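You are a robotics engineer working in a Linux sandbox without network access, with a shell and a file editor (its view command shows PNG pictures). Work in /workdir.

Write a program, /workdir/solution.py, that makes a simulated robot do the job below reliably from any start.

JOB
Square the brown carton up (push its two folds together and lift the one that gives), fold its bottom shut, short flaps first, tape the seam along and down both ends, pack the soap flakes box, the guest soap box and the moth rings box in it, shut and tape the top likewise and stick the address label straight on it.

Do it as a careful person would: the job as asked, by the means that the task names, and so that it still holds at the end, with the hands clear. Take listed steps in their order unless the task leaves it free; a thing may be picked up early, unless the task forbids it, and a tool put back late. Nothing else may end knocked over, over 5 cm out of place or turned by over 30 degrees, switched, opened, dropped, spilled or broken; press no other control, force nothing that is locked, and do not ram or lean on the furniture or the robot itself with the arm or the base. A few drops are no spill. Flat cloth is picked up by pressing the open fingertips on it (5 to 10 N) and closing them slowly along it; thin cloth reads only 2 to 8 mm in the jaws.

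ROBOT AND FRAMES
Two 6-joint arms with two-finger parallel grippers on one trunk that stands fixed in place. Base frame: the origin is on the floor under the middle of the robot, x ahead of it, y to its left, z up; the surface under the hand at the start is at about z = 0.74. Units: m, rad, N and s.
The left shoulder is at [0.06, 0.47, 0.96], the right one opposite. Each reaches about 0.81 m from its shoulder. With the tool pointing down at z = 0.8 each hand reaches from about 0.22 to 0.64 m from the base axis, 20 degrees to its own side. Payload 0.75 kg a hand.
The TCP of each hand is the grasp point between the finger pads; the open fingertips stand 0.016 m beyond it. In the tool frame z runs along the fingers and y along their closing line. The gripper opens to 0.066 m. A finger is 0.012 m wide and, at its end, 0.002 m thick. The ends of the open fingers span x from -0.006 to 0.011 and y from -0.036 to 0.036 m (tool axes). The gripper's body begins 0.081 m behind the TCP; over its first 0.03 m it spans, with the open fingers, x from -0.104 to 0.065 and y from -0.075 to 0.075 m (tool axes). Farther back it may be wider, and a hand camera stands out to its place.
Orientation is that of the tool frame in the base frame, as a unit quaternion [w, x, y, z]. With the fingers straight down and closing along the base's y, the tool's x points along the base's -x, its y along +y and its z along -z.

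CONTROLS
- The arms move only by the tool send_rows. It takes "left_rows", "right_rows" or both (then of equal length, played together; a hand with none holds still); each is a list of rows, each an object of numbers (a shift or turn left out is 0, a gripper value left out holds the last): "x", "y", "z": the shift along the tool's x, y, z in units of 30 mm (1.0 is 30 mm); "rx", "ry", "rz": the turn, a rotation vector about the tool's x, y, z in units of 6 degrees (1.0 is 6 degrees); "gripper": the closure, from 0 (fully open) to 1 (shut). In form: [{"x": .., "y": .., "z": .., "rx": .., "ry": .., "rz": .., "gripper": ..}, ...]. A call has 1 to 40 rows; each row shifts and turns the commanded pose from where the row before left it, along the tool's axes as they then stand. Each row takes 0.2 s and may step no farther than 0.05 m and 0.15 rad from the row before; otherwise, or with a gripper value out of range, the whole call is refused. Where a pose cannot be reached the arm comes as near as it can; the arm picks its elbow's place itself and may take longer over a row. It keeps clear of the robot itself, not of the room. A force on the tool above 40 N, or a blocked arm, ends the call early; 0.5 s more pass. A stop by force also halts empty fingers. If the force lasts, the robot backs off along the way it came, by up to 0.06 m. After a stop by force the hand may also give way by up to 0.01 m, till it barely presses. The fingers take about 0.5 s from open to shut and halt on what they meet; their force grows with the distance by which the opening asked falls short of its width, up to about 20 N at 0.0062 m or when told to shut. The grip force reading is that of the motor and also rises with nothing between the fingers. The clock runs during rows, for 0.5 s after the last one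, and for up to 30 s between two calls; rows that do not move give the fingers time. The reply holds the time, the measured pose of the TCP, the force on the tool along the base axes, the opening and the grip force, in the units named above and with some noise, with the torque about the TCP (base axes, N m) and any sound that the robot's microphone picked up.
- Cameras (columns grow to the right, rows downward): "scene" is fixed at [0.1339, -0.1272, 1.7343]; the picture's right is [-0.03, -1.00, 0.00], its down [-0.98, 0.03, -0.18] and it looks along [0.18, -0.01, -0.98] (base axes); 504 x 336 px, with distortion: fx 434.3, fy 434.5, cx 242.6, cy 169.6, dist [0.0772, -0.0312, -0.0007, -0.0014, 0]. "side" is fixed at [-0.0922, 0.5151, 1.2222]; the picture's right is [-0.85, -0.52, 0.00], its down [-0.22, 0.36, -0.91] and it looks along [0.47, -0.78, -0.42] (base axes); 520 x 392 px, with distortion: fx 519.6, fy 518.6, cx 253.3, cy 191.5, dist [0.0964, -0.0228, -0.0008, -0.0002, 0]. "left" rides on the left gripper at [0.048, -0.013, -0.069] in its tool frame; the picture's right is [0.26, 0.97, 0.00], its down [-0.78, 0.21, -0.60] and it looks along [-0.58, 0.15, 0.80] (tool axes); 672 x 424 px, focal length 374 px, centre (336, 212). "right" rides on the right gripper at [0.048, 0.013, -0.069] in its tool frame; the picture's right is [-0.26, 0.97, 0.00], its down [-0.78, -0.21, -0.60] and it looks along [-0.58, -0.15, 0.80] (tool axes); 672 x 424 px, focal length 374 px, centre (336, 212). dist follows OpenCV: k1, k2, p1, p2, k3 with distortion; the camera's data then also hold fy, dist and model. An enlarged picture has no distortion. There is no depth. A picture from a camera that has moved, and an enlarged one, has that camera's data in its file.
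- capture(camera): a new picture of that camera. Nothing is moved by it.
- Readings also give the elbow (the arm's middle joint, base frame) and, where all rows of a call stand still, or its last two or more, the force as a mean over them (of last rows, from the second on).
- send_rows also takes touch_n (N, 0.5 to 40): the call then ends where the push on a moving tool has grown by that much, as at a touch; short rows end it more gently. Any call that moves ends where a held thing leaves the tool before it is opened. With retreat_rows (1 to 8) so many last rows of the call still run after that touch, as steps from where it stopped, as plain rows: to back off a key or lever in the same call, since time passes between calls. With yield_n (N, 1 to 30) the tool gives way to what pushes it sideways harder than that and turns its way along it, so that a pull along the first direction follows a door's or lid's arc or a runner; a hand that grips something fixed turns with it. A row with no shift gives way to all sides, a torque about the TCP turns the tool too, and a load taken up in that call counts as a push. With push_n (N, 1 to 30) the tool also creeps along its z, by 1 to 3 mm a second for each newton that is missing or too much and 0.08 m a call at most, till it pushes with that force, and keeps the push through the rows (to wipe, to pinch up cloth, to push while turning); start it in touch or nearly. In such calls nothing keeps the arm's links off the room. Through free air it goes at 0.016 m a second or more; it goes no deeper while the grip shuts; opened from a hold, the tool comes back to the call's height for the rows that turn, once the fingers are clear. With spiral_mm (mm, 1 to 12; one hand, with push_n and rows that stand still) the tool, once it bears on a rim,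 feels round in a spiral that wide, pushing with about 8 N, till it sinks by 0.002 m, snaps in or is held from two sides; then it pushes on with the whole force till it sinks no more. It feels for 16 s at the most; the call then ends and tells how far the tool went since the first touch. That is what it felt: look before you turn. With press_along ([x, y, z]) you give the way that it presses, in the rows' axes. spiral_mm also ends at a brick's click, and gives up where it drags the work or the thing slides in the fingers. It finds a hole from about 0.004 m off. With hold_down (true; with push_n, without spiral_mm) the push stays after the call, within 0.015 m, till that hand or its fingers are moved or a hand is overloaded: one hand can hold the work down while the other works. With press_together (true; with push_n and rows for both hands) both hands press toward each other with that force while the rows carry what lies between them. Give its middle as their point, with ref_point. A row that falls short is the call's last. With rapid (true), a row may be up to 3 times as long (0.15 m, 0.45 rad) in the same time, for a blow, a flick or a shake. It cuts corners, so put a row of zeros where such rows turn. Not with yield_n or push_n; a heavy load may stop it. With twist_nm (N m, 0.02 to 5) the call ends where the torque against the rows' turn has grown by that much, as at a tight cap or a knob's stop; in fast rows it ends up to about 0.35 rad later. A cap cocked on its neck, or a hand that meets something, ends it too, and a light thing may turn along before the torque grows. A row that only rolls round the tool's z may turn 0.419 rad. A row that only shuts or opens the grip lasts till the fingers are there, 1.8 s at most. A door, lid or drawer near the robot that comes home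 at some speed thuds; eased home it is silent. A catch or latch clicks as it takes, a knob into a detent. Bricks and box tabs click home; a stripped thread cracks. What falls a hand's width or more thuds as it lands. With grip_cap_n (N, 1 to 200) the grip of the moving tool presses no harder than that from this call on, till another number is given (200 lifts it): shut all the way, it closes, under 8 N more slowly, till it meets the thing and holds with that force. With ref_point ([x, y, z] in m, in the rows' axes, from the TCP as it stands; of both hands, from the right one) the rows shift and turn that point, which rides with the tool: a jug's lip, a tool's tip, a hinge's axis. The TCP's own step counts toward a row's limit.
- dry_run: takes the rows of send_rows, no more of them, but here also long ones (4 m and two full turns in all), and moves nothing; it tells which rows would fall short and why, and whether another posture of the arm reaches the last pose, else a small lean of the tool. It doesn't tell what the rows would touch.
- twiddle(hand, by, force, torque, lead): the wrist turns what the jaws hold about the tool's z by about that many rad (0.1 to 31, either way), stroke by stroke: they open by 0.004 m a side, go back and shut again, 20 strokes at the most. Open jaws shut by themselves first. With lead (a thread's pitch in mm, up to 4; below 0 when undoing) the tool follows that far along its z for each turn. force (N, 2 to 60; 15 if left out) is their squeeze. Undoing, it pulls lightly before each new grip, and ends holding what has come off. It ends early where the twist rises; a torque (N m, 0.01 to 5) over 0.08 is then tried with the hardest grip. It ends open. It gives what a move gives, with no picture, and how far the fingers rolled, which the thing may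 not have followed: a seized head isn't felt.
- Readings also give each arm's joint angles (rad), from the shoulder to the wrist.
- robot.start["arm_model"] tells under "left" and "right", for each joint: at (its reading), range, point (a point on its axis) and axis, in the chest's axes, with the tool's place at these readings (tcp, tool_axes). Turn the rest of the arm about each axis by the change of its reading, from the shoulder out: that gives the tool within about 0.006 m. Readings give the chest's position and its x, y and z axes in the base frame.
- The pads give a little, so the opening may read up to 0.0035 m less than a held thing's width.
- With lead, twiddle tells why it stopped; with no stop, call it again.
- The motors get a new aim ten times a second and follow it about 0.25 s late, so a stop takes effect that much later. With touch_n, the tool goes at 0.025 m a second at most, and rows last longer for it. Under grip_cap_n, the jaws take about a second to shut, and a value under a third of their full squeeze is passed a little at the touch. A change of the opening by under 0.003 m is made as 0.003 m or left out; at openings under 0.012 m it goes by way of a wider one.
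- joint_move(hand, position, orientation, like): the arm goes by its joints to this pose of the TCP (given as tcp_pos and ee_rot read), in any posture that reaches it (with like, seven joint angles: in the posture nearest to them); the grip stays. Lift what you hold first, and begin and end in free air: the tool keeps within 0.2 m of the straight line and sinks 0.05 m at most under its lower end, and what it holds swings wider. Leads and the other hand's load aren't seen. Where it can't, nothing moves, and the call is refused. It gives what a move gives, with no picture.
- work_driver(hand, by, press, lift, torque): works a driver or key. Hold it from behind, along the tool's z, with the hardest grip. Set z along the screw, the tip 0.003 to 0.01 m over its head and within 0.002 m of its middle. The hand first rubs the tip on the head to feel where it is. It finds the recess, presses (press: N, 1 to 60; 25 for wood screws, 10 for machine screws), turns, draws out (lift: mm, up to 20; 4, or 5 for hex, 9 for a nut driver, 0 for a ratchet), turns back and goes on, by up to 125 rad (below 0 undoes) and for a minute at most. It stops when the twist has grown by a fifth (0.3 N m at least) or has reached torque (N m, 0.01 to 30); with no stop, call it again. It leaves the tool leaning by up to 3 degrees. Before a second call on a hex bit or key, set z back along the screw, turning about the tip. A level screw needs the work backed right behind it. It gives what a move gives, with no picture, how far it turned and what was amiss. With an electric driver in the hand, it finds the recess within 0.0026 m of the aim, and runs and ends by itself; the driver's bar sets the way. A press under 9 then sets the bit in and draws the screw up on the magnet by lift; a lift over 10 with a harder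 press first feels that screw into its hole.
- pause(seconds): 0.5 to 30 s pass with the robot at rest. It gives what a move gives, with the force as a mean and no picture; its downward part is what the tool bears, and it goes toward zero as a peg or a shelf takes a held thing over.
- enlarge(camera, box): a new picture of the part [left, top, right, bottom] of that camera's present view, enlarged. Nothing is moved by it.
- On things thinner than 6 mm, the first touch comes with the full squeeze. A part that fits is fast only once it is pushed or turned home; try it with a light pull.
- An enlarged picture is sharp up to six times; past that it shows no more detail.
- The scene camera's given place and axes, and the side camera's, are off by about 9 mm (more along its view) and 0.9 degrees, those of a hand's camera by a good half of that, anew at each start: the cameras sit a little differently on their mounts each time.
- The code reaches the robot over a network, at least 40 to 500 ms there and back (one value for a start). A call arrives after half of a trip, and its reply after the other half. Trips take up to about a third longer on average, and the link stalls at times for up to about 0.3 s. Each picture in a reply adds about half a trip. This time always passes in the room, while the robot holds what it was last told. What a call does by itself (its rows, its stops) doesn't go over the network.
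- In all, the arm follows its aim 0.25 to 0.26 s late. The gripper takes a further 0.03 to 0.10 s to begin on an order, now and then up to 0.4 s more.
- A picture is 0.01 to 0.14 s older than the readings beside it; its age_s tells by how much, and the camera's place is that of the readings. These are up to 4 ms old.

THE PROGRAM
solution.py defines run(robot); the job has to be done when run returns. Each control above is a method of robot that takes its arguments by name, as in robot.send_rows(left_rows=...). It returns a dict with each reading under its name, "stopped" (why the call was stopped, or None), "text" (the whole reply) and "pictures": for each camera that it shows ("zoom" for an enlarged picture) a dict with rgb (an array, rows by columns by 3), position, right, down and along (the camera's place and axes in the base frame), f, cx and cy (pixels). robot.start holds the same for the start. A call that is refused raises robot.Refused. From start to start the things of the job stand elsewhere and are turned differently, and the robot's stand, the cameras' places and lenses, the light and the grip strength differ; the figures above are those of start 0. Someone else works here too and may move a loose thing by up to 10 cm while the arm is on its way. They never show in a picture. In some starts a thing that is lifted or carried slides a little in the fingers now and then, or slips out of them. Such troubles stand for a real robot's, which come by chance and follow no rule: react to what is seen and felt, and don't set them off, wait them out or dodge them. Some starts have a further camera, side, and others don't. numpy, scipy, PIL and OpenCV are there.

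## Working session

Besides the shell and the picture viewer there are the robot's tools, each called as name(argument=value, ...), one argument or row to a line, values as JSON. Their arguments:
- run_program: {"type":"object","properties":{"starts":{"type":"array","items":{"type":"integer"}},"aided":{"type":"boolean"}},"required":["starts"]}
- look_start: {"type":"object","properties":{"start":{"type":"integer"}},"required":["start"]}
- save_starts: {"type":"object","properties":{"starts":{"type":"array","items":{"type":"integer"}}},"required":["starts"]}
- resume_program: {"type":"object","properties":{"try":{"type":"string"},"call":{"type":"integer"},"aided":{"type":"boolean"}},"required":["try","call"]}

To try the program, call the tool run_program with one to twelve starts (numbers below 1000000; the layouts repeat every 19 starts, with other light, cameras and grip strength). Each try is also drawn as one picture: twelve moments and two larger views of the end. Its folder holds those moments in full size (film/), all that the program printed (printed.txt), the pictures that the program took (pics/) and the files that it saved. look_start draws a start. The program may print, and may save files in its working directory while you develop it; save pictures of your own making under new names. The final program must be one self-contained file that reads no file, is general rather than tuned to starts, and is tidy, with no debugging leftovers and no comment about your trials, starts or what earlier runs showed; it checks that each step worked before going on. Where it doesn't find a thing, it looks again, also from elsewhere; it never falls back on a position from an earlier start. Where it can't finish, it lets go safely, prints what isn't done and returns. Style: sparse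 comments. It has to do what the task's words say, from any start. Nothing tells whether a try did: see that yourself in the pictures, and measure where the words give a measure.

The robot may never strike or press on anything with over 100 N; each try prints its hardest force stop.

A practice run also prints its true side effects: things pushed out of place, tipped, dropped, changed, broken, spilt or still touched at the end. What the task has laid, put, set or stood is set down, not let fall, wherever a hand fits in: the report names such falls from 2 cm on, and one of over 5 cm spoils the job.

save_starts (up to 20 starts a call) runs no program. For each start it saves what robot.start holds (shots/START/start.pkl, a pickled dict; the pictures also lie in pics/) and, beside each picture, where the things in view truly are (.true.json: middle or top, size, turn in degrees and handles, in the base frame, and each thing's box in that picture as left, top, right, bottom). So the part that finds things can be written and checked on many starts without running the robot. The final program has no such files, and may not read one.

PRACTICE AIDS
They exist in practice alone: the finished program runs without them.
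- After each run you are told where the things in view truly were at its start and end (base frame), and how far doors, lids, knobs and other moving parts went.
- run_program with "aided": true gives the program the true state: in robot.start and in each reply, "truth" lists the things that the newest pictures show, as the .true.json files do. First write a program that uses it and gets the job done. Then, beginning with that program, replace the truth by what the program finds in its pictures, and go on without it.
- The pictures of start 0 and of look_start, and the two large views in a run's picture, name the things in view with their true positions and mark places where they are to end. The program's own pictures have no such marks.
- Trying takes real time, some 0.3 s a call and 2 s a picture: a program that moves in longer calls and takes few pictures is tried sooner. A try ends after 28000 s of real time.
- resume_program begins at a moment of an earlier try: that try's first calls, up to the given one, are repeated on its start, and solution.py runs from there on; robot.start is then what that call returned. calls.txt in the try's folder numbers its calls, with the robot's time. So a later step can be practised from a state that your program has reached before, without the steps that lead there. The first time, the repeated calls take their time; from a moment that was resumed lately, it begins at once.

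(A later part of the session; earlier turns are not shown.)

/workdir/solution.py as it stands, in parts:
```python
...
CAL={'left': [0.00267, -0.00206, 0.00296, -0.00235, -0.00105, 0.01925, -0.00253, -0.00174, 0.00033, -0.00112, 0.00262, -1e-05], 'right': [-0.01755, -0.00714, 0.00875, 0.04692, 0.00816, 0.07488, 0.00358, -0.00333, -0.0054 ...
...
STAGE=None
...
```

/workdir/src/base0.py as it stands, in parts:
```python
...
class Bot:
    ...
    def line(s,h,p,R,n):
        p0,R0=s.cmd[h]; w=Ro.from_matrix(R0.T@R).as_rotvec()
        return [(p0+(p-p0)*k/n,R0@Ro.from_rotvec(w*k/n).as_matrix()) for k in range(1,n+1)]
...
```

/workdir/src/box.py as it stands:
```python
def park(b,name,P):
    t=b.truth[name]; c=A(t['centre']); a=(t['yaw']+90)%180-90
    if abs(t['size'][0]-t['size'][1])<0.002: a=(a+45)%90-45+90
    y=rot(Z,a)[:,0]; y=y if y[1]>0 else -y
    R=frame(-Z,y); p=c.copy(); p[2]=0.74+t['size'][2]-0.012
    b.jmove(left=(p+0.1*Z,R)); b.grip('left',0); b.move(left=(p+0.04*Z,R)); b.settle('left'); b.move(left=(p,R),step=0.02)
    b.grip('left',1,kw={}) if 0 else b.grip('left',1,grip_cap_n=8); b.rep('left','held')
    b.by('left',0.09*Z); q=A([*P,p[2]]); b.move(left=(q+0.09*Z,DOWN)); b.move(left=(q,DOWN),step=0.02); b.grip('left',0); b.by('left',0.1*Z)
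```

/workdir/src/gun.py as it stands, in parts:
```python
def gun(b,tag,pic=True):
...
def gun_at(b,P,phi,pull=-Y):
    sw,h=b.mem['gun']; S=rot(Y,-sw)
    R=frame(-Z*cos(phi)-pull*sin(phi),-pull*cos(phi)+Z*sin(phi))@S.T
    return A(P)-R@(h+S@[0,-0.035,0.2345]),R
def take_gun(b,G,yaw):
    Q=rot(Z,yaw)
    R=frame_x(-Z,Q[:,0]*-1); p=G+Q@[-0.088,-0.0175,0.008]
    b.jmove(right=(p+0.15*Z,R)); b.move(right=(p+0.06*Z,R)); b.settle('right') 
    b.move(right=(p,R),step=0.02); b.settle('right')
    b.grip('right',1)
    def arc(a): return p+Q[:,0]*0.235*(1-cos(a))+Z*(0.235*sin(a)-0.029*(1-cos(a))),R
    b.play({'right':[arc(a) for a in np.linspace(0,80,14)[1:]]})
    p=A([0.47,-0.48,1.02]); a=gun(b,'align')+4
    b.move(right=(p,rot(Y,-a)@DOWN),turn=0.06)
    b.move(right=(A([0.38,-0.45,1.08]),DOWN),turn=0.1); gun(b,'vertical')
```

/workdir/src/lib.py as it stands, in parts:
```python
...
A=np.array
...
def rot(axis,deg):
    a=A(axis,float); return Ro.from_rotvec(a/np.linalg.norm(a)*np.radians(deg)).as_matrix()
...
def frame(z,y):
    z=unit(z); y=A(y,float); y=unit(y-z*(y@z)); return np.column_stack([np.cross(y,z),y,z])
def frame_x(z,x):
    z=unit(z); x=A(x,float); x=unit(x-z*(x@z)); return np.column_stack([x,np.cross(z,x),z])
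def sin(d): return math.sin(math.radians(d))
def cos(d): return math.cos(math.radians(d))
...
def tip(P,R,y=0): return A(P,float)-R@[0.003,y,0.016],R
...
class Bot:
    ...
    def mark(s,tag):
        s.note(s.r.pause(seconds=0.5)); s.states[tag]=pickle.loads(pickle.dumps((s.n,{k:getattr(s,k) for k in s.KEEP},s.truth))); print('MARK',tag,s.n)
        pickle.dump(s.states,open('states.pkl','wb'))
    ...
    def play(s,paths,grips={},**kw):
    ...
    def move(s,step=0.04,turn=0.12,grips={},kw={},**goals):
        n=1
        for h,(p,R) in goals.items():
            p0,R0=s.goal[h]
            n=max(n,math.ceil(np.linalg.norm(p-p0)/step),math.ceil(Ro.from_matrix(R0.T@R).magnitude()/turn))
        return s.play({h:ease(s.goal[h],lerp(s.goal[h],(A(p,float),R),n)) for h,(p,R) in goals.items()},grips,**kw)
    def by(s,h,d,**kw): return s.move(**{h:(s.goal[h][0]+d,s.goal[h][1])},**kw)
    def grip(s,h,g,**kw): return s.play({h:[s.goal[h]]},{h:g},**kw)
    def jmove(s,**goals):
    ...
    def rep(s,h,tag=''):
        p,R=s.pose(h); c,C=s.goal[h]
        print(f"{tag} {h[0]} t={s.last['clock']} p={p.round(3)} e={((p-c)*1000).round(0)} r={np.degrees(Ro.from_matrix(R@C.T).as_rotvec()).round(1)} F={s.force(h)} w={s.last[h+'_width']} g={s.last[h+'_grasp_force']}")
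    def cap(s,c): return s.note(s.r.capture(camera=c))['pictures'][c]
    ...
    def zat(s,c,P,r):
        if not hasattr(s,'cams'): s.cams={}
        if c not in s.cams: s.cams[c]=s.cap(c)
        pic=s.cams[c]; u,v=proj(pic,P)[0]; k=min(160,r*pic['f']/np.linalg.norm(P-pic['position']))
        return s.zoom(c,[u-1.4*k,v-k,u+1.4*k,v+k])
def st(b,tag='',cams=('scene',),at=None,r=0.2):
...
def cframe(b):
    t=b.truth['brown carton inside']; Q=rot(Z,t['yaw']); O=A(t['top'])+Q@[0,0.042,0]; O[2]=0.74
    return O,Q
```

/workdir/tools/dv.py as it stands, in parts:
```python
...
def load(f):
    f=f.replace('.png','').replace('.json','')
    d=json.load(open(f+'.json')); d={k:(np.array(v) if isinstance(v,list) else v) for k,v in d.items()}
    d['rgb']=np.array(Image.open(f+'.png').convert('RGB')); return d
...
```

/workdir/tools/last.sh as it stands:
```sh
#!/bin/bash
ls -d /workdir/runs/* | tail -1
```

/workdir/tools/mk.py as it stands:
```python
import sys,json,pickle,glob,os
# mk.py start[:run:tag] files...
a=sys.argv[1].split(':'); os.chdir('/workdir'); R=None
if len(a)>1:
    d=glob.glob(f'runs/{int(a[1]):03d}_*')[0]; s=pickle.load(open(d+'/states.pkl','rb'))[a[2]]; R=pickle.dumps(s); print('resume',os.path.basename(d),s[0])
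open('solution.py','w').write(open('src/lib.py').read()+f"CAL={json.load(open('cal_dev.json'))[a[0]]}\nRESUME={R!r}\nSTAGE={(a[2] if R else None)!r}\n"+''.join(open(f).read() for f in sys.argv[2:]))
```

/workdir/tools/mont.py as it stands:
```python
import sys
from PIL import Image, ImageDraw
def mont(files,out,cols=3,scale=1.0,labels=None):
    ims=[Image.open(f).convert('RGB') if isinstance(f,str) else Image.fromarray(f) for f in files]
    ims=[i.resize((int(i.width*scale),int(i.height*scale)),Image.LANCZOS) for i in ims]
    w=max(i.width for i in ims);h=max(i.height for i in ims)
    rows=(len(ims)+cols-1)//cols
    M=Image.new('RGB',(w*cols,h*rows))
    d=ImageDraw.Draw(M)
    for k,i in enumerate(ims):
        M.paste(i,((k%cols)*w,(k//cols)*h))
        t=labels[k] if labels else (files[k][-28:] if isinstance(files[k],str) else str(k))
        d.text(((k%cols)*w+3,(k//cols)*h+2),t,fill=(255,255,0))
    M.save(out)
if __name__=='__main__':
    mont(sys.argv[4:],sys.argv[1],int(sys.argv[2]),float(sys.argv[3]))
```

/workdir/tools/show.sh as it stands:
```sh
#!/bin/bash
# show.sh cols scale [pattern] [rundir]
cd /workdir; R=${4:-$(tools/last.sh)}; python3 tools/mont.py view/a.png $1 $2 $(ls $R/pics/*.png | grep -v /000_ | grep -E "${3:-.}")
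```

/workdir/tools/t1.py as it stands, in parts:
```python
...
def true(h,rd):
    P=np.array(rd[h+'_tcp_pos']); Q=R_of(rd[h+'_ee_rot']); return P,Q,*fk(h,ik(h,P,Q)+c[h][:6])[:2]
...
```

View /workdir/runs/012_start6/film.png

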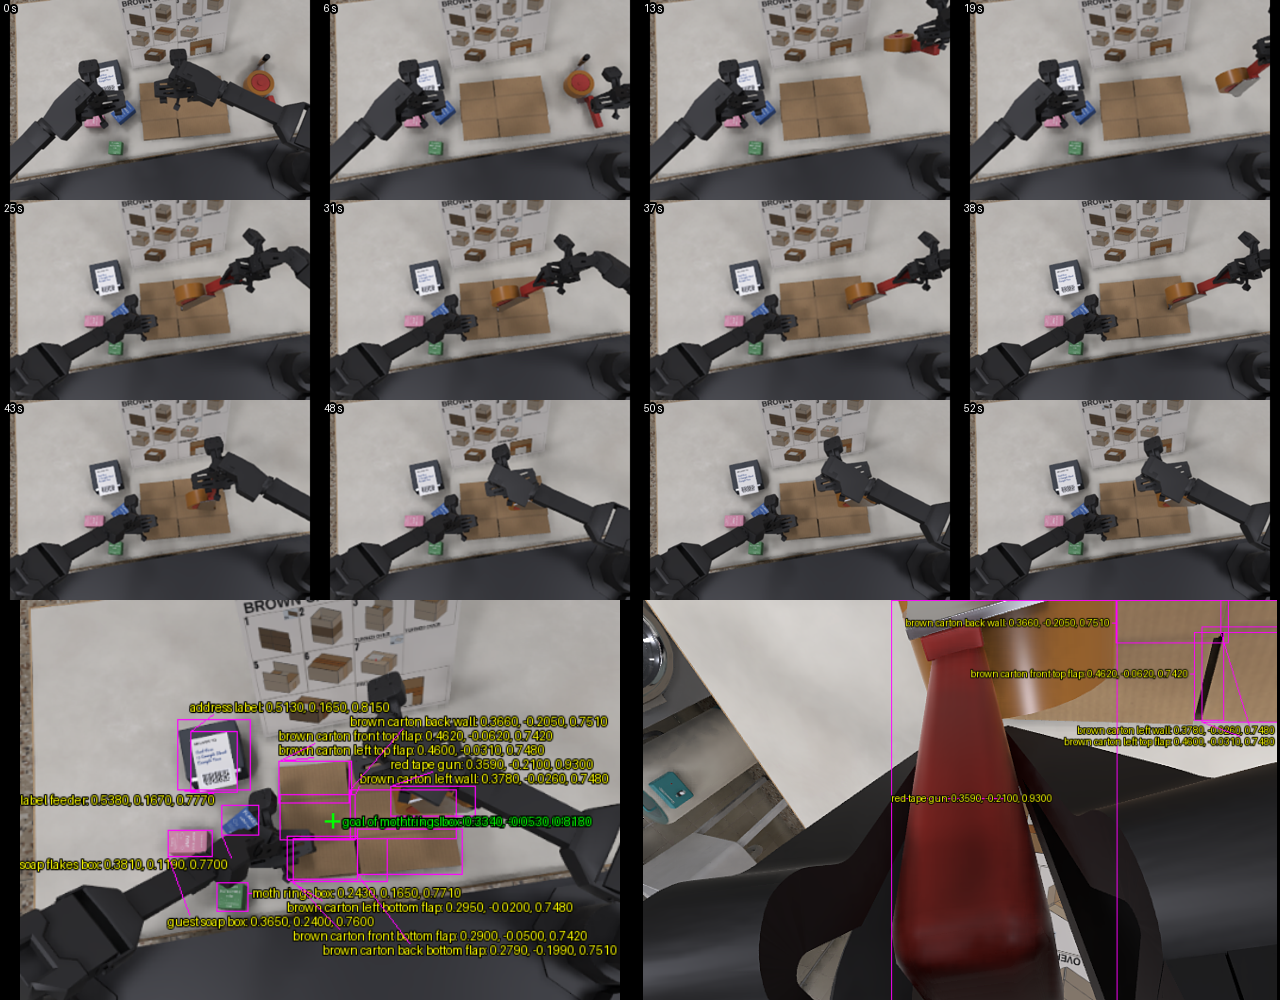

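```bash
cd /workdir && ls runs/00[2-9]*/pics runs/010*/pics | tr '\n' ' ' | sed 's/[0-9]*_[a-z]*\.json //g' | cut -c1-2500; ls view
```

```text
runs/002_start12/pics: 000_left.png 000_right.png 000_scene.png 000_side.png 002_scene.png 003_zoom.png 004_zoom.png 005_zoom.png 006_zoom.png 007_zoom.png 008_zoom.png 009_zoom.png 010_side.png 011_right.png  runs/003_start12/pics: 000_left.png 000_right.png 000_scene.png 000_side.png 005_scene.png 006_side.png 011_right.png 016_right.png 021_right.png 026_right.png 030_right.png  runs/004_start5/pics: 000_left.png 000_right.png 000_scene.png 000_side.png 002_right.png 005_right.png 006_zoom.png 008_right.png  runs/005_start5/pics: 000_left.png 000_right.png 000_scene.png 000_side.png 002_right.png 005_right.png 006_zoom.png 008_right.png 009_zoom.png 011_right.png 013_zoom.png 015_right.png 016_zoom.png 019_right.png 020_zoom.png  runs/006_start4/pics: 000_left.png 000_right.png 000_scene.png 000_side.png 003_left.png 006_left.png 008_left.png 009_right.png 014_scene.png 015_left.png 016_right.png 018_scene.png 019_left.png 020_right.png 022_scene.png 024_scene.png 025_side.png 027_scene.png 028_side.png 030_scene.png 031_side.png 033_scene.png 034_side.png 036_scene.png 037_side.png  runs/007_start15/pics: 000_left.png 000_right.png 000_scene.png 000_side.png 002_scene.png 003_zoom.png 004_zoom.png 005_zoom.png 006_zoom.png 007_zoom.png 011_right.png 014_right.png 018_right.png 022_right.png 025_right.png 029_right.png 033_right.png 036_right.png 040_right.png 043_right.png 047_right.png 050_right.png 054_right.png 057_right.png 061_right.png 064_right.png 069_left.png 073_left.png 077_left.png 080_left.png 084_left.png 087_left.png 091_left.png 094_left.png 098_left.png 101_left.png 105_left.png 108_left.png 112_left.png 115_left.png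 119_left.png 122_left.png  runs/007_start6/pics: 000_left.png 000_right.png 000_scene.png 000_side.png 002_scene.png 003_zoom.png 004_zoom.png 005_zoom.png 006_zoom.png 007_zoom.png 010_right.png 014_right.png 018_right.png 021_right.png 025_right.png 029_right.png 032_right.png 036_right.png 039_right.png 043_right.png 046_right.png 050_right.png 053_right.png 057_right.png 060_right.png 064_right.png 069_left.png 072_left.png 076_left.png 080_left.png 083_left.png 087_left.png 090_left.png 094_left.png 097_left.png 101_left.png 105_left.png 108_left.png 112_left.png 115_left.png 119_left.png 122_left.png  runs/008_start15/pics: 000_left.png 000_right.png 000_scene.png 000_side.png 005_zoom.png 009_zoom.png 012_zoom.png  runs/009_start6/pics: 000_left.png 000_right.png 000_scene.png 000_side.png 012_right.png 013_side.png
a.png
b.png
```

```bash
cd /workdir && python3 tools/mont.py view/a.png 2 1 runs/005_start5/pics/0{06,09,13,16}_zoom.png runs/005_start5/pics/0{05,11}_right.png
```

```text
(no output)
```

View /workdir/view/a.png

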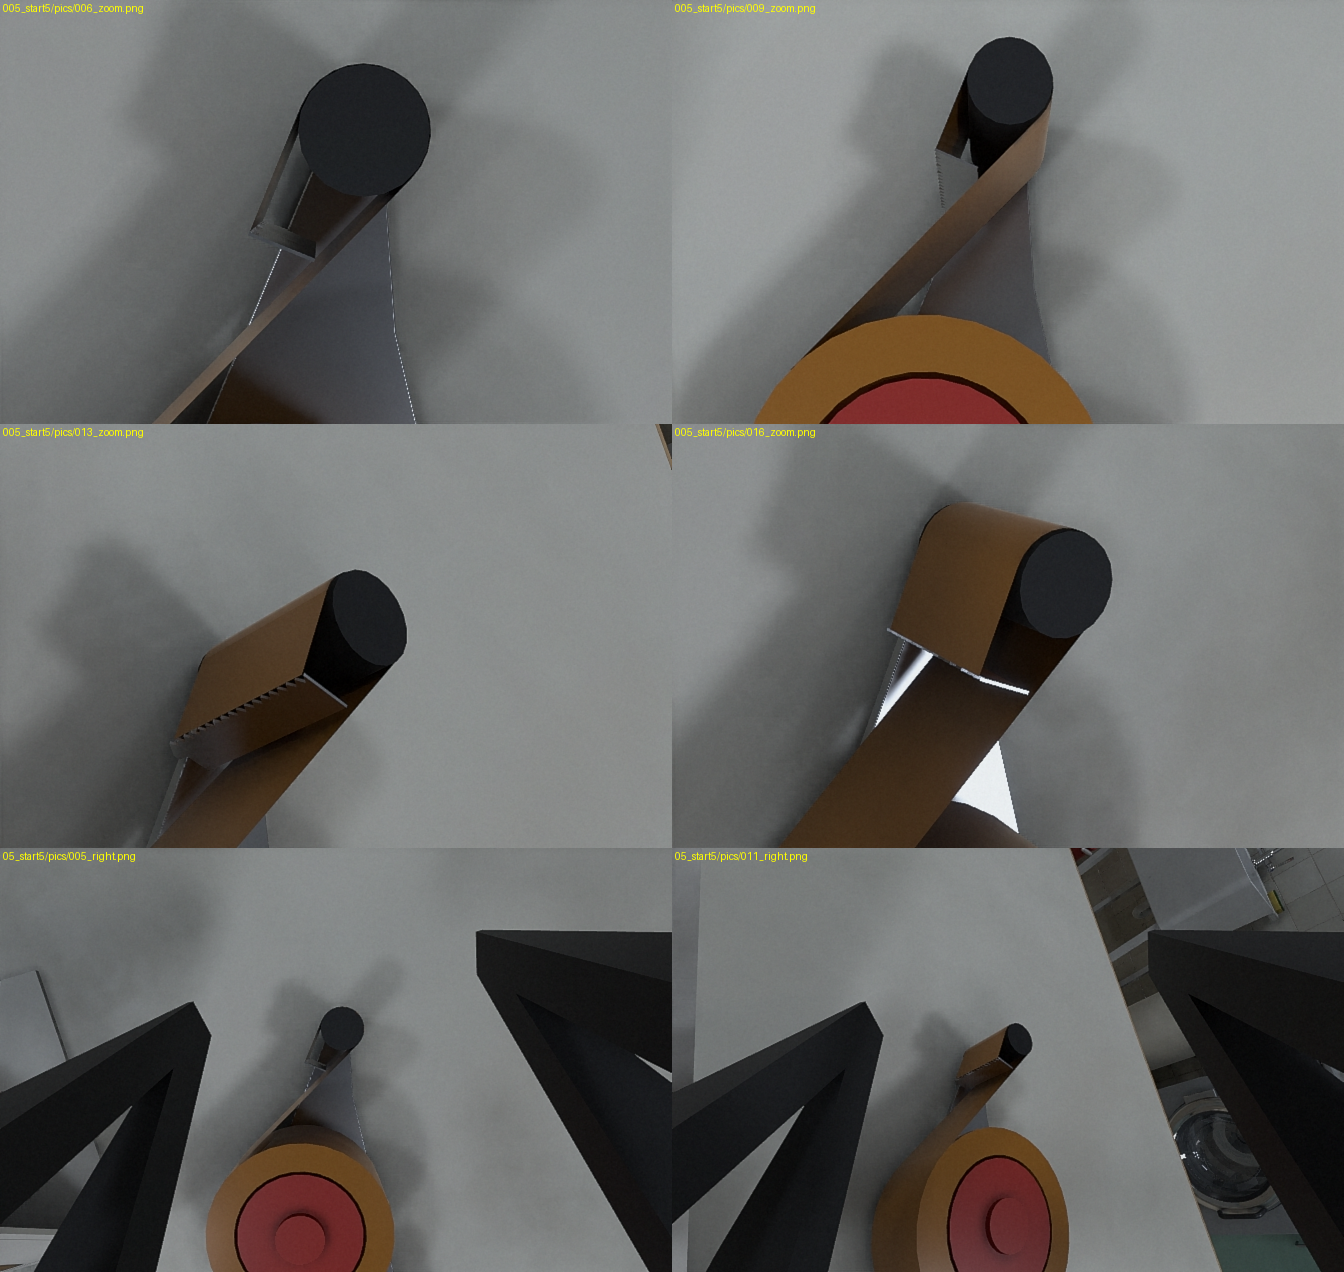

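```bash
cd /workdir && sed -i "s/; b.settle('right') *$//; s/; b.settle('right')//" src/gun.py && sed -i "s/ b.settle('left');//" src/box.py && cat > src/e2.py <<'EOF'
def run(robot):
    b=Bot(robot,CAL)
    O,Q=cframe(b)
    if STAGE is None:
        take_gun(b,A([0.376,-0.464,0.769]),2)
        RL=frame(-Z*cos(20)-Y*sin(20),Y)
        b.jmove(left=tip(O+Q@[-0.08,-0.08,0.08],RL)); b.move(left=tip(O+Q@[-0.08,-0.08,0.002],RL),grips={'left':1},step=0.02); b.rep('left')
        b.move(right=gun_at(b,O+Q@[-0.02,0,0.07],60)); b.rep('right'); gun(b,'tilted')
        b.mark('ready')
    def at(x,z,phi): return gun_at(b,O+Q@[x,0,0.0125+0.0125+z],phi)
    for z in (0,-0.01,-0.02,-0.03):
        b.move(right=at(-0.02,z,60),step=0.01); b.rep('right'); gun(b,f'press{z}')
    for x in (0.02,0.08,0.15):
        b.move(right=at(x,-0.03,60),step=0.01); b.rep('right'); gun(b,'drag')
    b.zat('scene',O+Q@[0.08,0,0],0.14)
    b.move(right=at(0.17,0.06,60),step=0.01); b.rep('right'); gun(b,'lift')
    b.zat('scene',O+Q@[0.08,0,0],0.14); st(b); print(b.truth.keys())
EOF
python3 tools/mk.py 6 src/gun.py src/e2.py
```

```text
(no output)
```

run_program(
  starts=[6],
  aided=true,
)

```text
start 6: the program ran to its end; ended at 49 s after 38 calls; force stops 0; side effects: parcel left bottom is still touched; parcel gun is still touched; picture: runs/028_start6/film.png
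truly, at the start (base frame, m): brown carton middle [0.375, -0.055, 0.742], turned -94.0 degrees; soap flakes box middle [0.381, 0.119, 0.77], turned -148.0 degrees; brown carton inside top [0.333, -0.052, 0.818], turned -94.0 degrees; guest soap box middle [0.365, 0.24, 0.76], turned 172.0 degrees; moth rings box middle [0.243, 0.165, 0.771], turned -102.0 degrees; address label middle [0.513, 0.165, 0.815], turned -86.0 degrees; brown carton left wall middle [0.377, -0.025, 0.748], turned to 2.0 degrees (shut 90.0, open 0.0); brown carton left bottom flap middle [0.295, -0.02, 0.748], turned to 0.0 degrees (shut 90.0, open 0.0); brown carton front bottom flap middle [0.289, -0.05, 0.742], turned to 0.0 degrees (shut 90.0, open 0.0); brown carton back wall middle [0.366, -0.205, 0.751], turned to 178.0 degrees (shut 90.0, open 0.0); brown carton left top flap middle [0.46, -0.031, 0.748], turned to 0.0 degrees (shut 90.0, open 0.0); brown carton back bottom flap middle [0.279, -0.199, 0.751], turned to 0.0 degrees (shut 90.0, open 0.0); brown carton front top flap middle [0.462, -0.061, 0.742], turned to 0.0 degrees (shut 90.0, open 0.0); brown carton right wall middle [0.364, -0.235, 0.744], turned to 2.0 degrees (shut 90.0, open 0.0); brown carton back top flap middle [0.452, -0.211, 0.751], turned to 0.0 degrees (shut 90.0, open 0.0); brown carton right bottom flap middle [0.281, -0.229, 0.744], turned to -0.0 degrees (shut 90.0, open 0.0)
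truly, at the end (base frame, m): brown carton middle [0.376, -0.057, 0.742], turned -94.0 degrees; soap flakes box middle [0.381, 0.119, 0.77], turned -148.0 degrees; brown carton inside top [0.334, -0.055, 0.818], turned -94.0 degrees; guest soap box middle [0.365, 0.24, 0.76], turned 172.0 degrees; moth rings box middle [0.243, 0.165, 0.771], turned -102.0 degrees; address label middle [0.513, 0.165, 0.815], turned -86.0 degrees; brown carton left bottom flap middle [0.296, -0.022, 0.748], turned to 0.4 degrees (shut 90.0, open 0.0); brown carton front bottom flap middle [0.29, -0.052, 0.742], turned to -0.0 degrees (shut 90.0, open 0.0); brown carton left wall middle [0.378, -0.027, 0.748], turned to 2.0 degrees (shut 90.0, open 0.0); red tape gun middle [0.362, -0.322, 0.935], turned 91.0 degrees; brown carton left top flap middle [0.461, -0.033, 0.748], turned to 0.0 degrees (shut 90.0, open 0.0); brown carton front top flap middle [0.463, -0.063, 0.742], turned to 0.0 degrees (shut 90.0, open 0.0); brown carton back bottom flap middle [0.28, -0.201, 0.751], turned to 0.0 degrees (shut 90.0, open 0.0); brown carton back wall middle [0.366, -0.207, 0.751], turned to 178.0 degrees (shut 90.0, open 0.0); brown carton right bottom flap middle [0.282, -0.232, 0.744], turned to -0.0 degrees (shut 90.0, open 0.0); label feeder middle [0.538, 0.167, 0.777], turned -86.0 degrees
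truly, parts that move: brown carton left wall turns from 90 (shut) to 0 (open) degrees: 2 at the start, 2 to 2 on the way, 2 at the end; brown carton left bottom flap turns from 90 (shut) to 0 (open) degrees: 0 at the start, 0 to 0.4 on the way, 0.4 at the end; brown carton front bottom flap turns from 90 (shut) to 0 (open) degrees: 0 at the start, 0 to 0 on the way, -0 at the end; brown carton back wall turns from 90 (shut) to 0 (open) degrees: 178 at the start, 178 to 178 on the way, 178 at the end; brown carton left top flap turns from 90 (shut) to 0 (open) degrees: 0 at the start, 0 to 0 on the way, 0 at the end; brown carton back bottom flap turns from 90 (shut) to 0 (open) degrees: 0 at the start, 0 to 0 on the way, 0 at the end; brown carton front top flap turns from 90 (shut) to 0 (open) degrees: 0 at the start, 0 to 0 on the way, 0 at the end; brown carton right wall turns from 90 (shut) to 0 (open) degrees: 2 at the start, 2 to 2 on the way, 2 at the end
align in tool: h [ 0. -1.  6.] swing 36.7 inplane -0.5
vertical in tool: h [-2. -1.  5.] swing 7.6 inplane -0.3
 l t=24.6 p=[0.302 0.034 0.763] e=[-1. -2.  6.] r=[-0.6 -0.1 -0.3] F=[-2.8  5.4  9.5] w=0.0 g=21.9
 r t=27.6 p=[ 0.375 -0.226  0.956] e=[-0. -2. -6.] r=[-1.2  0.1  0.1] F=[ 0.4 -0.2 -0.7] w=0.0216 g=32.1
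tilted in tool: h [ 0. -0.  4.] swing 7.8 inplane -0.5
MARK ready 17
 r t=31.2 p=[ 0.376 -0.225  0.914] e=[-1. -1. -1.] r=[-0.7 -0.1  0.1] F=[ 1.2 -0.6  1.4] w=0.0216 g=31.7
press0 in tool: h [ 1. -1.  3.] swing 7.9 inplane -0.8
 r t=32.8 p=[ 0.378 -0.222  0.908] e=[0. 1. 3.] r=[ 0.3 -0.4 -0.2] F=[ 1.  -1.4  4.4] w=0.0216 g=32.2
press-0.01 in tool: h [ 0. -0.  4.] swing 7.6 inplane 0.1
 r t=34.5 p=[ 0.378 -0.222  0.9  ] e=[2. 2. 5.] r=[ 0.4 -0.5  0. ] F=[ 1.6 -0.9  5. ] w=0.0218 g=31.8
press-0.02 in tool: h [-0. -1.  4.] swing 7.4 inplane 2.4
 r t=35.9 p=[ 0.379 -0.222  0.891] e=[2. 2. 6.] r=[ 0.6 -0.8 -0.1] F=[2.4 0.  6.1] w=0.0223 g=32.3
press-0.03 in tool: h [ 0. -2.  3.] swing 7.1 inplane 5.5
 r t=38.0 p=[ 0.376 -0.261  0.89 ] e=[2. 1. 4.] r=[ 0.6 -0.7 -0.1] F=[ 7.4  2.7 -1.9] w=0.0226 g=32.2
drag in tool: h [ 1. -2.  3.] swing 7.5 inplane 6.1
 r t=40.6 p=[ 0.37  -0.321  0.891] e=[-0.  1.  5.] r=[ 0.4 -1.   0.1] F=[ 3.1  1.5 -1.6] w=0.0226 g=31.7
drag in tool: h [-0. -1.  3.] swing 7.4 inplane 6.3
 r t=43.4 p=[ 0.366 -0.391  0.89 ] e=[1. 1. 4.] r=[ 0.5 -1.  -0. ] F=[-6.4  2.8  3.8] w=0.0228 g=32.0
drag in tool: h [-0. -1.  3.] swing 7.1 inplane 6.2
 r t=47.0 p=[ 0.362 -0.415  0.971] e=[-1. -2. -4.] r=[-0.7  0.7  0.1] F=[-0.6  1.4 -8.7] w=0.0216 g=32.1
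lift in tool: h [-1. -1.  5.] swing 7.5 inplane -0.3
 | C [0.376, -0.057, 0.742] -94.0 0 | in [0.334, -0.055, 0.818] -94.0 | BB=0.0 BW=178.0 FB=-0.0 FT=0.0 LB=0.4 LT=0.0 LW=2.0 RB=-0.0
dict_keys(['brown carton', 'soap flakes box', 'brown carton inside', 'guest soap box', 'moth rings box', 'address label', 'brown carton left wall', 'brown carton left bottom flap', 'brown carton front bottom flap', 'brown carton back wall', 'brown carton left top flap', 'brown carton back bottom flap', 'brown carton front top flap', 'brown carton right wall', 'brown carton back top flap', 'brown carton right bottom flap', 'red tape gun', 'label feeder', 'brown carton right top flap'])
```

```bash
cd /workdir && cat $(tools/last.sh)/printed.txt | cut -c1-200; tools/show.sh 4 0.6 zoom
```

```text
align in tool: h [ 0. -1.  6.] swing 36.7 inplane -0.5
vertical in tool: h [-2. -1.  5.] swing 7.6 inplane -0.3
 l t=24.6 p=[0.302 0.034 0.763] e=[-1. -2.  6.] r=[-0.6 -0.1 -0.3] F=[-2.8  5.4  9.5] w=0.0 g=21.9
 r t=27.6 p=[ 0.375 -0.226  0.956] e=[-0. -2. -6.] r=[-1.2  0.1  0.1] F=[ 0.4 -0.2 -0.7] w=0.0216 g=32.1
tilted in tool: h [ 0. -0.  4.] swing 7.8 inplane -0.5
MARK ready 17
 r t=31.2 p=[ 0.376 -0.225  0.914] e=[-1. -1. -1.] r=[-0.7 -0.1  0.1] F=[ 1.2 -0.6  1.4] w=0.0216 g=31.7
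press0 in tool: h [ 1. -1.  3.] swing 7.9 inplane -0.8
 r t=32.8 p=[ 0.378 -0.222  0.908] e=[0. 1. 3.] r=[ 0.3 -0.4 -0.2] F=[ 1.  -1.4  4.4] w=0.0216 g=32.2
press-0.01 in tool: h [ 0. -0.  4.] swing 7.6 inplane 0.1
 r t=34.5 p=[ 0.378 -0.222  0.9  ] e=[2. 2. 5.] r=[ 0.4 -0.5  0. ] F=[ 1.6 -0.9  5. ] w=0.0218 g=31.8
press-0.02 in tool: h [-0. -1.  4.] swing 7.4 inplane 2.4
 r t=35.9 p=[ 0.379 -0.222  0.891] e=[2. 2. 6.] r=[ 0.6 -0.8 -0.1] F=[2.4 0.  6.1] w=0.0223 g=32.3
press-0.03 in tool: h [ 0. -2.  3.] swing 7.1 inplane 5.5
 r t=38.0 p=[ 0.376 -0.261  0.89 ] e=[2. 1. 4.] r=[ 0.6 -0.7 -0.1] F=[ 7.4  2.7 -1.9] w=0.0226 g=32.2
drag in tool: h [ 1. -2.  3.] swing 7.5 inplane 6.1
 r t=40.6 p=[ 0.37  -0.321  0.891] e=[-0.  1.  5.] r=[ 0.4 -1.   0.1] F=[ 3.1  1.5 -1.6] w=0.0226 g=31.7
drag in tool: h [-0. -1.  3.] swing 7.4 inplane 6.3
 r t=43.4 p=[ 0.366 -0.391  0.89 ] e=[1. 1. 4.] r=[ 0.5 -1.  -0. ] F=[-6.4  2.8  3.8] w=0.0228 g=32.0
drag in tool: h [-0. -1.  3.] swing 7.1 inplane 6.2
 r t=47.0 p=[ 0.362 -0.415  0.971] e=[-1. -2. -4.] r=[-0.7  0.7  0.1] F=[-0.6  1.4 -8.7] w=0.0216 g=32.1
lift in tool: h [-1. -1.  5.] swing 7.5 inplane -0.3
 | C [0.376, -0.057, 0.742] -94.0 0 | in [0.334, -0.055, 0.818] -94.0 | BB=0.0 BW=178.0 FB=-0.0 FT=0.0 LB=0.4 LT=0.0 LW=2.0 RB=-0.0
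dict_keys(['brown carton', 'soap flakes box', 'brown carton inside', 'guest soap box', 'moth rings box', 'address label', 'brown carton left wall', 'brown carton left bottom flap', 'brown carton front
```

View /workdir/view/a.png

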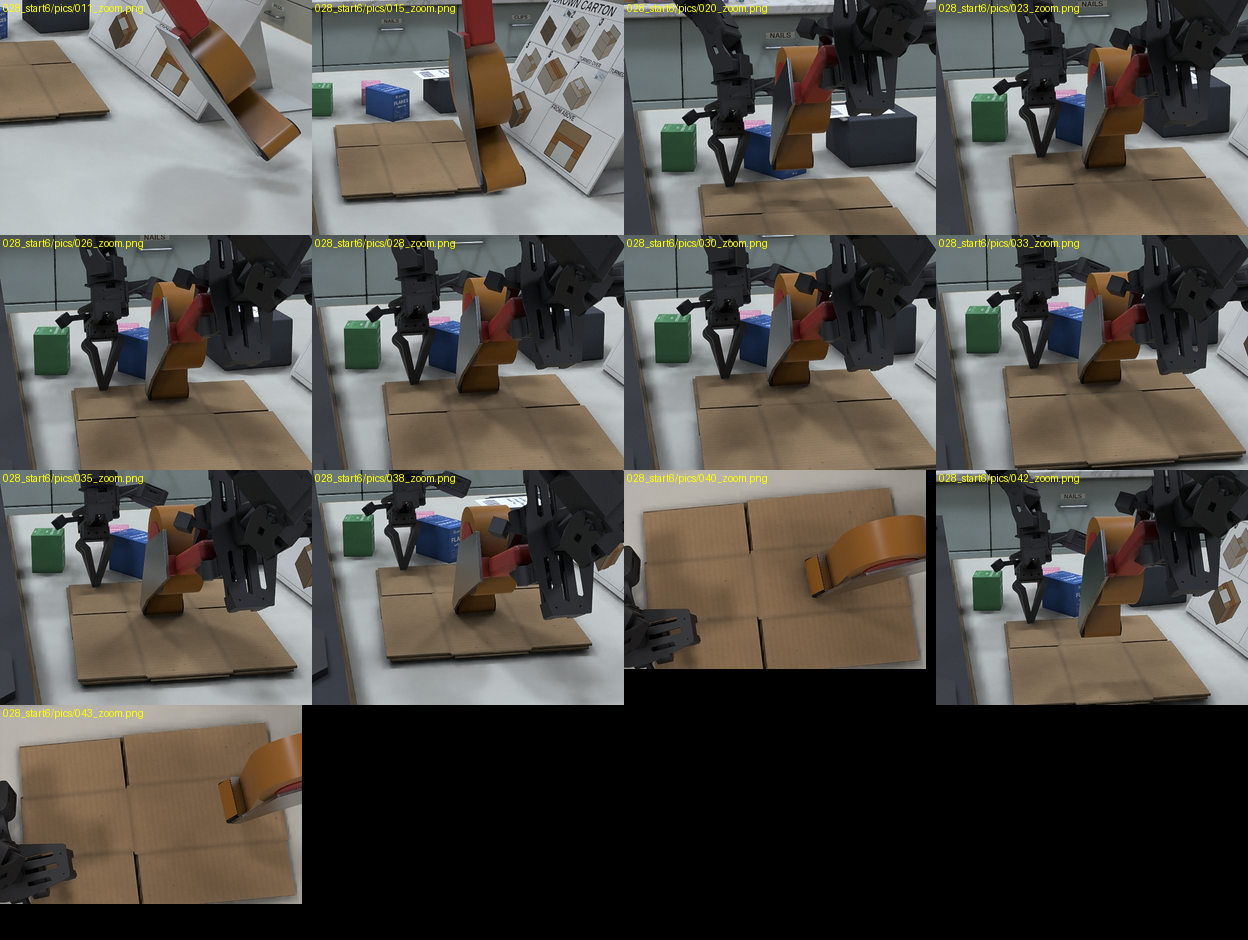

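```bash
cd /workdir && cat > tools/lay.py <<'EOF'
import json,glob,numpy as np,cv2,pickle
tiles=[]
for s in range(19):
    T={}
    for f in glob.glob(f'shots/{s}/**/*.true.json',recursive=True):
        d=json.load(open(f)); d=d if isinstance(d,list) else d.get('things',d)
        for t in d: T[t['name']]=t
    im=np.full((200,330,3),255,np.uint8)
    px=lambda p:(int(150-p[1]*220),int(200-(p[0]-0.05)*220*1.2/1.2))
    def rect(c,yaw,x0,x1,y0,y1,col):
        a=np.radians(yaw);Q=np.array([[np.cos(a),-np.sin(a)],[np.sin(a),np.cos(a)]])
        cv2.polylines(im,[np.array([px(np.array(c[:2])+Q@v) for v in((x0,y0),(x1,y0),(x1,y1),(x0,y1))])],True,col,1)
    o=[]
    for n,t in T.items():
        if n=='brown carton': rect(t['centre'],t['yaw'],-.105,.255,-.125,.125,(0,80,160))
        elif n.startswith('brown'): continue
        else: rect(t['centre'],t['yaw'],-t['size'][0]/2,t['size'][0]/2,-t['size'][1]/2,t['size'][1]/2,(0,0,255) if 'gun' in n else (0,0,0))
        if n in('brown carton','red tape gun','label feeder','carton leaflet','address label'): o.append(f"{n.split()[-1]} {t['centre'][0]:.2f},{t['centre'][1]:.2f},{t['yaw']:.0f}")
    cv2.line(im,px((.175,.7)),px((.175,-.8)),(150,150,150)); cv2.line(im,px((.1,0)),px((.8,0)),(220,220,220))
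    cv2.putText(im,str(s),(5,15),0,0.5,(0,0,0)); tiles.append(im); print(s,' | '.join(sorted(o)))
tiles.append(tiles[0]*0+255)
cv2.imwrite('view/a.png',np.vstack([np.hstack(tiles[i:i+4]) for i in range(0,20,4)]))
EOF
python3 tools/lay.py
```

```text
0 carton 0.34,-0.19,-103 | feeder 0.49,0.07,-112 | label 0.47,0.08,-112 | leaflet 0.61,-0.26,-97
1 carton 0.42,-0.17,-107 | label 0.60,0.12,-106
2 feeder 0.57,0.15,-90 | label 0.54,0.15,-90
3 feeder 0.50,0.23,-116 | label 0.47,0.24,-116
4 feeder 0.56,0.13,-102 | label 0.53,0.13,-102
5 carton 0.29,-0.08,-76 | feeder 0.51,0.17,-85 | label 0.49,0.17,-85 | leaflet 0.58,-0.13,-89
6 carton 0.38,-0.06,-94 | label 0.51,0.17,-86
7 carton 0.42,-0.25,-97 | feeder 0.56,0.02,-71 | label 0.54,0.01,-71
8 carton 0.39,-0.20,-90 | feeder 0.52,0.06,-90 | label 0.49,0.06,-90
9 carton 0.35,-0.13,-93 | label 0.49,0.11,-75 | leaflet 0.59,-0.22,-85
10 carton 0.42,-0.12,-118 | label 0.52,0.18,-98 | leaflet 0.69,-0.18,-93
11 carton 0.47,0.02,-83 | feeder 0.63,0.22,-94 | label 0.61,0.23,-94 | leaflet 0.75,-0.11,-101
12 carton 0.48,-0.18,-82 | feeder 0.58,0.16,-76 | label 0.55,0.15,-76
13 carton 0.40,-0.29,-105 | feeder 0.57,0.03,-94 | gun 0.40,-0.65,-21 | label 0.55,0.03,-94
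14 carton 0.40,-0.06,-70 | label 0.55,0.15,-93
15 carton 0.43,-0.08,-91 | label 0.55,0.18,-94
16 feeder 0.55,0.06,-90 | label 0.52,0.06,-90
17 feeder 0.50,0.16,-75 | label 0.47,0.15,-75
18 carton 0.48,-0.07,-92 | label 0.56,0.18,-95
```

View /workdir/view/a.png

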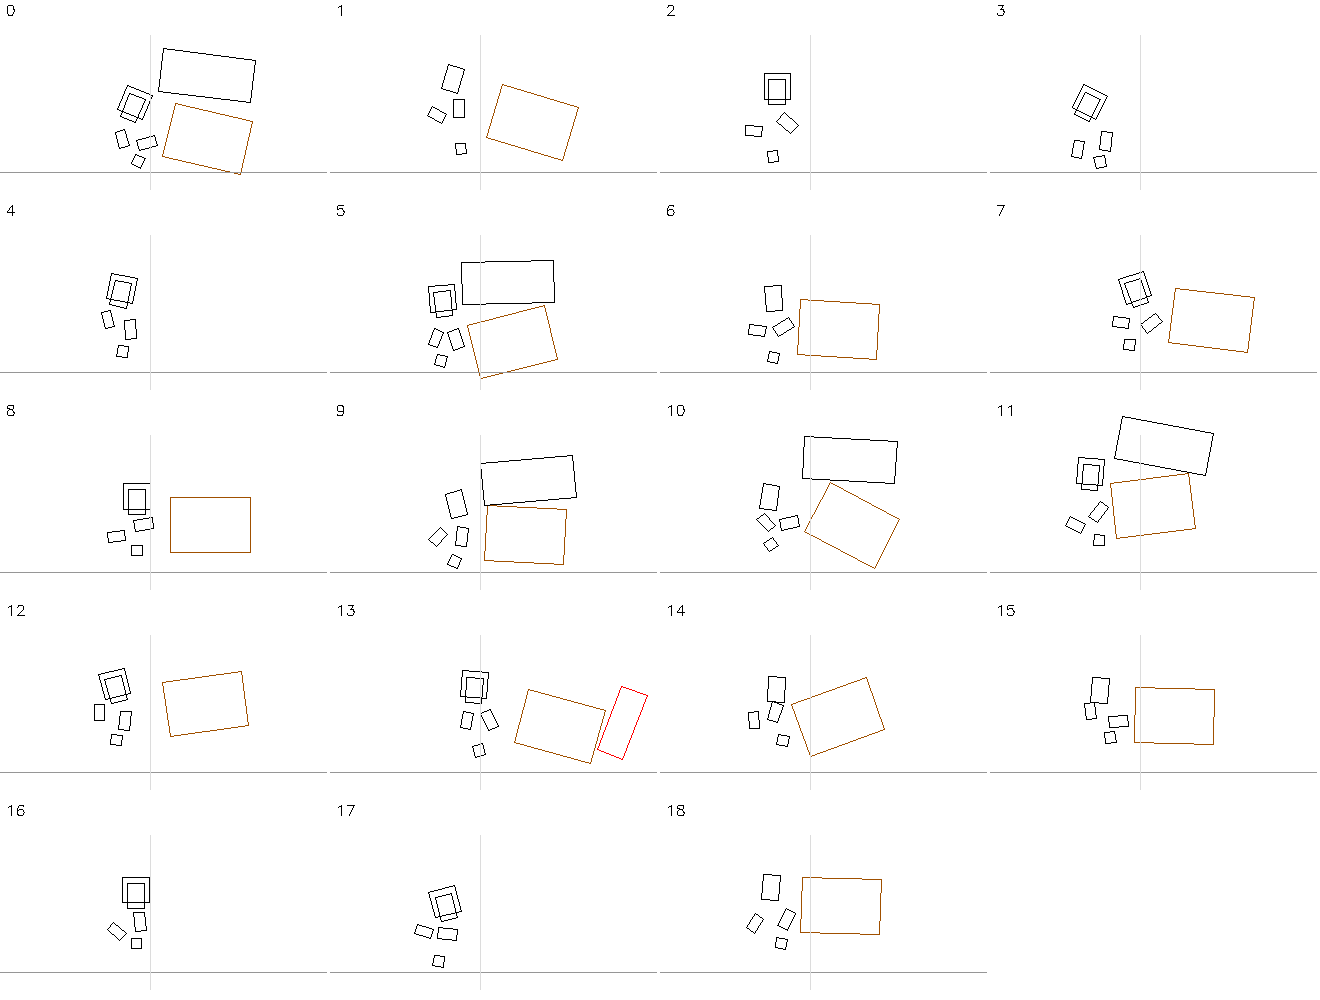

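```bash
cd /workdir
cat > src/e3.py <<'EOF'
def lean(Q,deg,roll='rail'):
    ex=Q[:,0]; z=-Z*cos(deg)+ex*sin(deg)
    return frame(z,-ex*cos(deg)-Z*sin(deg)) if roll=='rail' else frame_x(z,-Z)
def run(robot):
    b=Bot(robot,CAL)
    b.cap('scene'); O,Q=cframe(b)
    P=lambda x,y,z: O+Q@[x,y,z]
    look_=lambda t,c=('side',): st(b,t,c,P(0.08,-0.03,0.05),0.19)
    if STAGE is None:
        for n,p in (('moth rings box',(0.3,0.52)),('guest soap box',(0.4,0.47)),('soap flakes box',(0.3,0.41))): park(b,n,p)
        b.mark('parked')
    if STAGE in(None,'parked'):
        R=lean(Q,0); b.jmove(right=tip(P(0.02,0,0.06),R)); b.move(right=tip(P(0.02,0,0.005),R),step=0.015); b.rep('right')
        O=A([0.35,0.0,0.74]); Q=rot(Z,-90)
        b.move(right=tip(P(0.02,0,0.005),lean(Q,0)),step=0.01); b.rep('right'); b.by('right',0.08*Z); look_('slid'); O,Q=cframe(b)
        b.mark('slid')
    RL=lean(Q,30); RR=lean(Q,-25); R2=lean(Q,-40)
    F=lambda x,y,z,R=RR: tip(P(x,y,z),R,-0.033)
    b.jmove(left=tip(P(0.03,-0.02,0.07),RL),right=F(0.268,-0.108,0.07)); b.grip('left',1)
    b.move(left=tip(P(0.03,-0.02,0.0),RL),right=F(0.266,-0.108,0.004),step=0.015); b.rep('left'); b.rep('right')
    G=lambda a,x,R,dz=0: F(x,-0.05-0.058*cos(a),0.004+0.058*sin(a)+dz,R)
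    b.move(right=G(0,0.245,RR),step=0.005); b.rep('right'); look_('push')
    b.play({'right':[G(a,0.245,RR) for a in np.linspace(0,40,9)[1:]]}); b.rep('right'); look_('a40')
    b.move(right=G(40,0.275,RR),step=0.015); b.move(right=F(0.27,-0.112,0.012,R2),step=0.02); look_('back')
    b.move(right=F(0.238,-0.112,0.012,R2),step=0.01); look_('under')
    b.play({'right':[F(0.238,-0.05-0.06*cos(a),0.008+0.06*sin(a),R2) for a in np.linspace(0,100,12)[1:]]}); b.rep('right'); look_('a100')
    b.move(right=F(0.26,-0.1,0.1,R2)); look_('free')
    b.mark('flap')
EOF
python3 tools/mk.py 6 src/box.py src/e3.py
```

```text
(no output)
```

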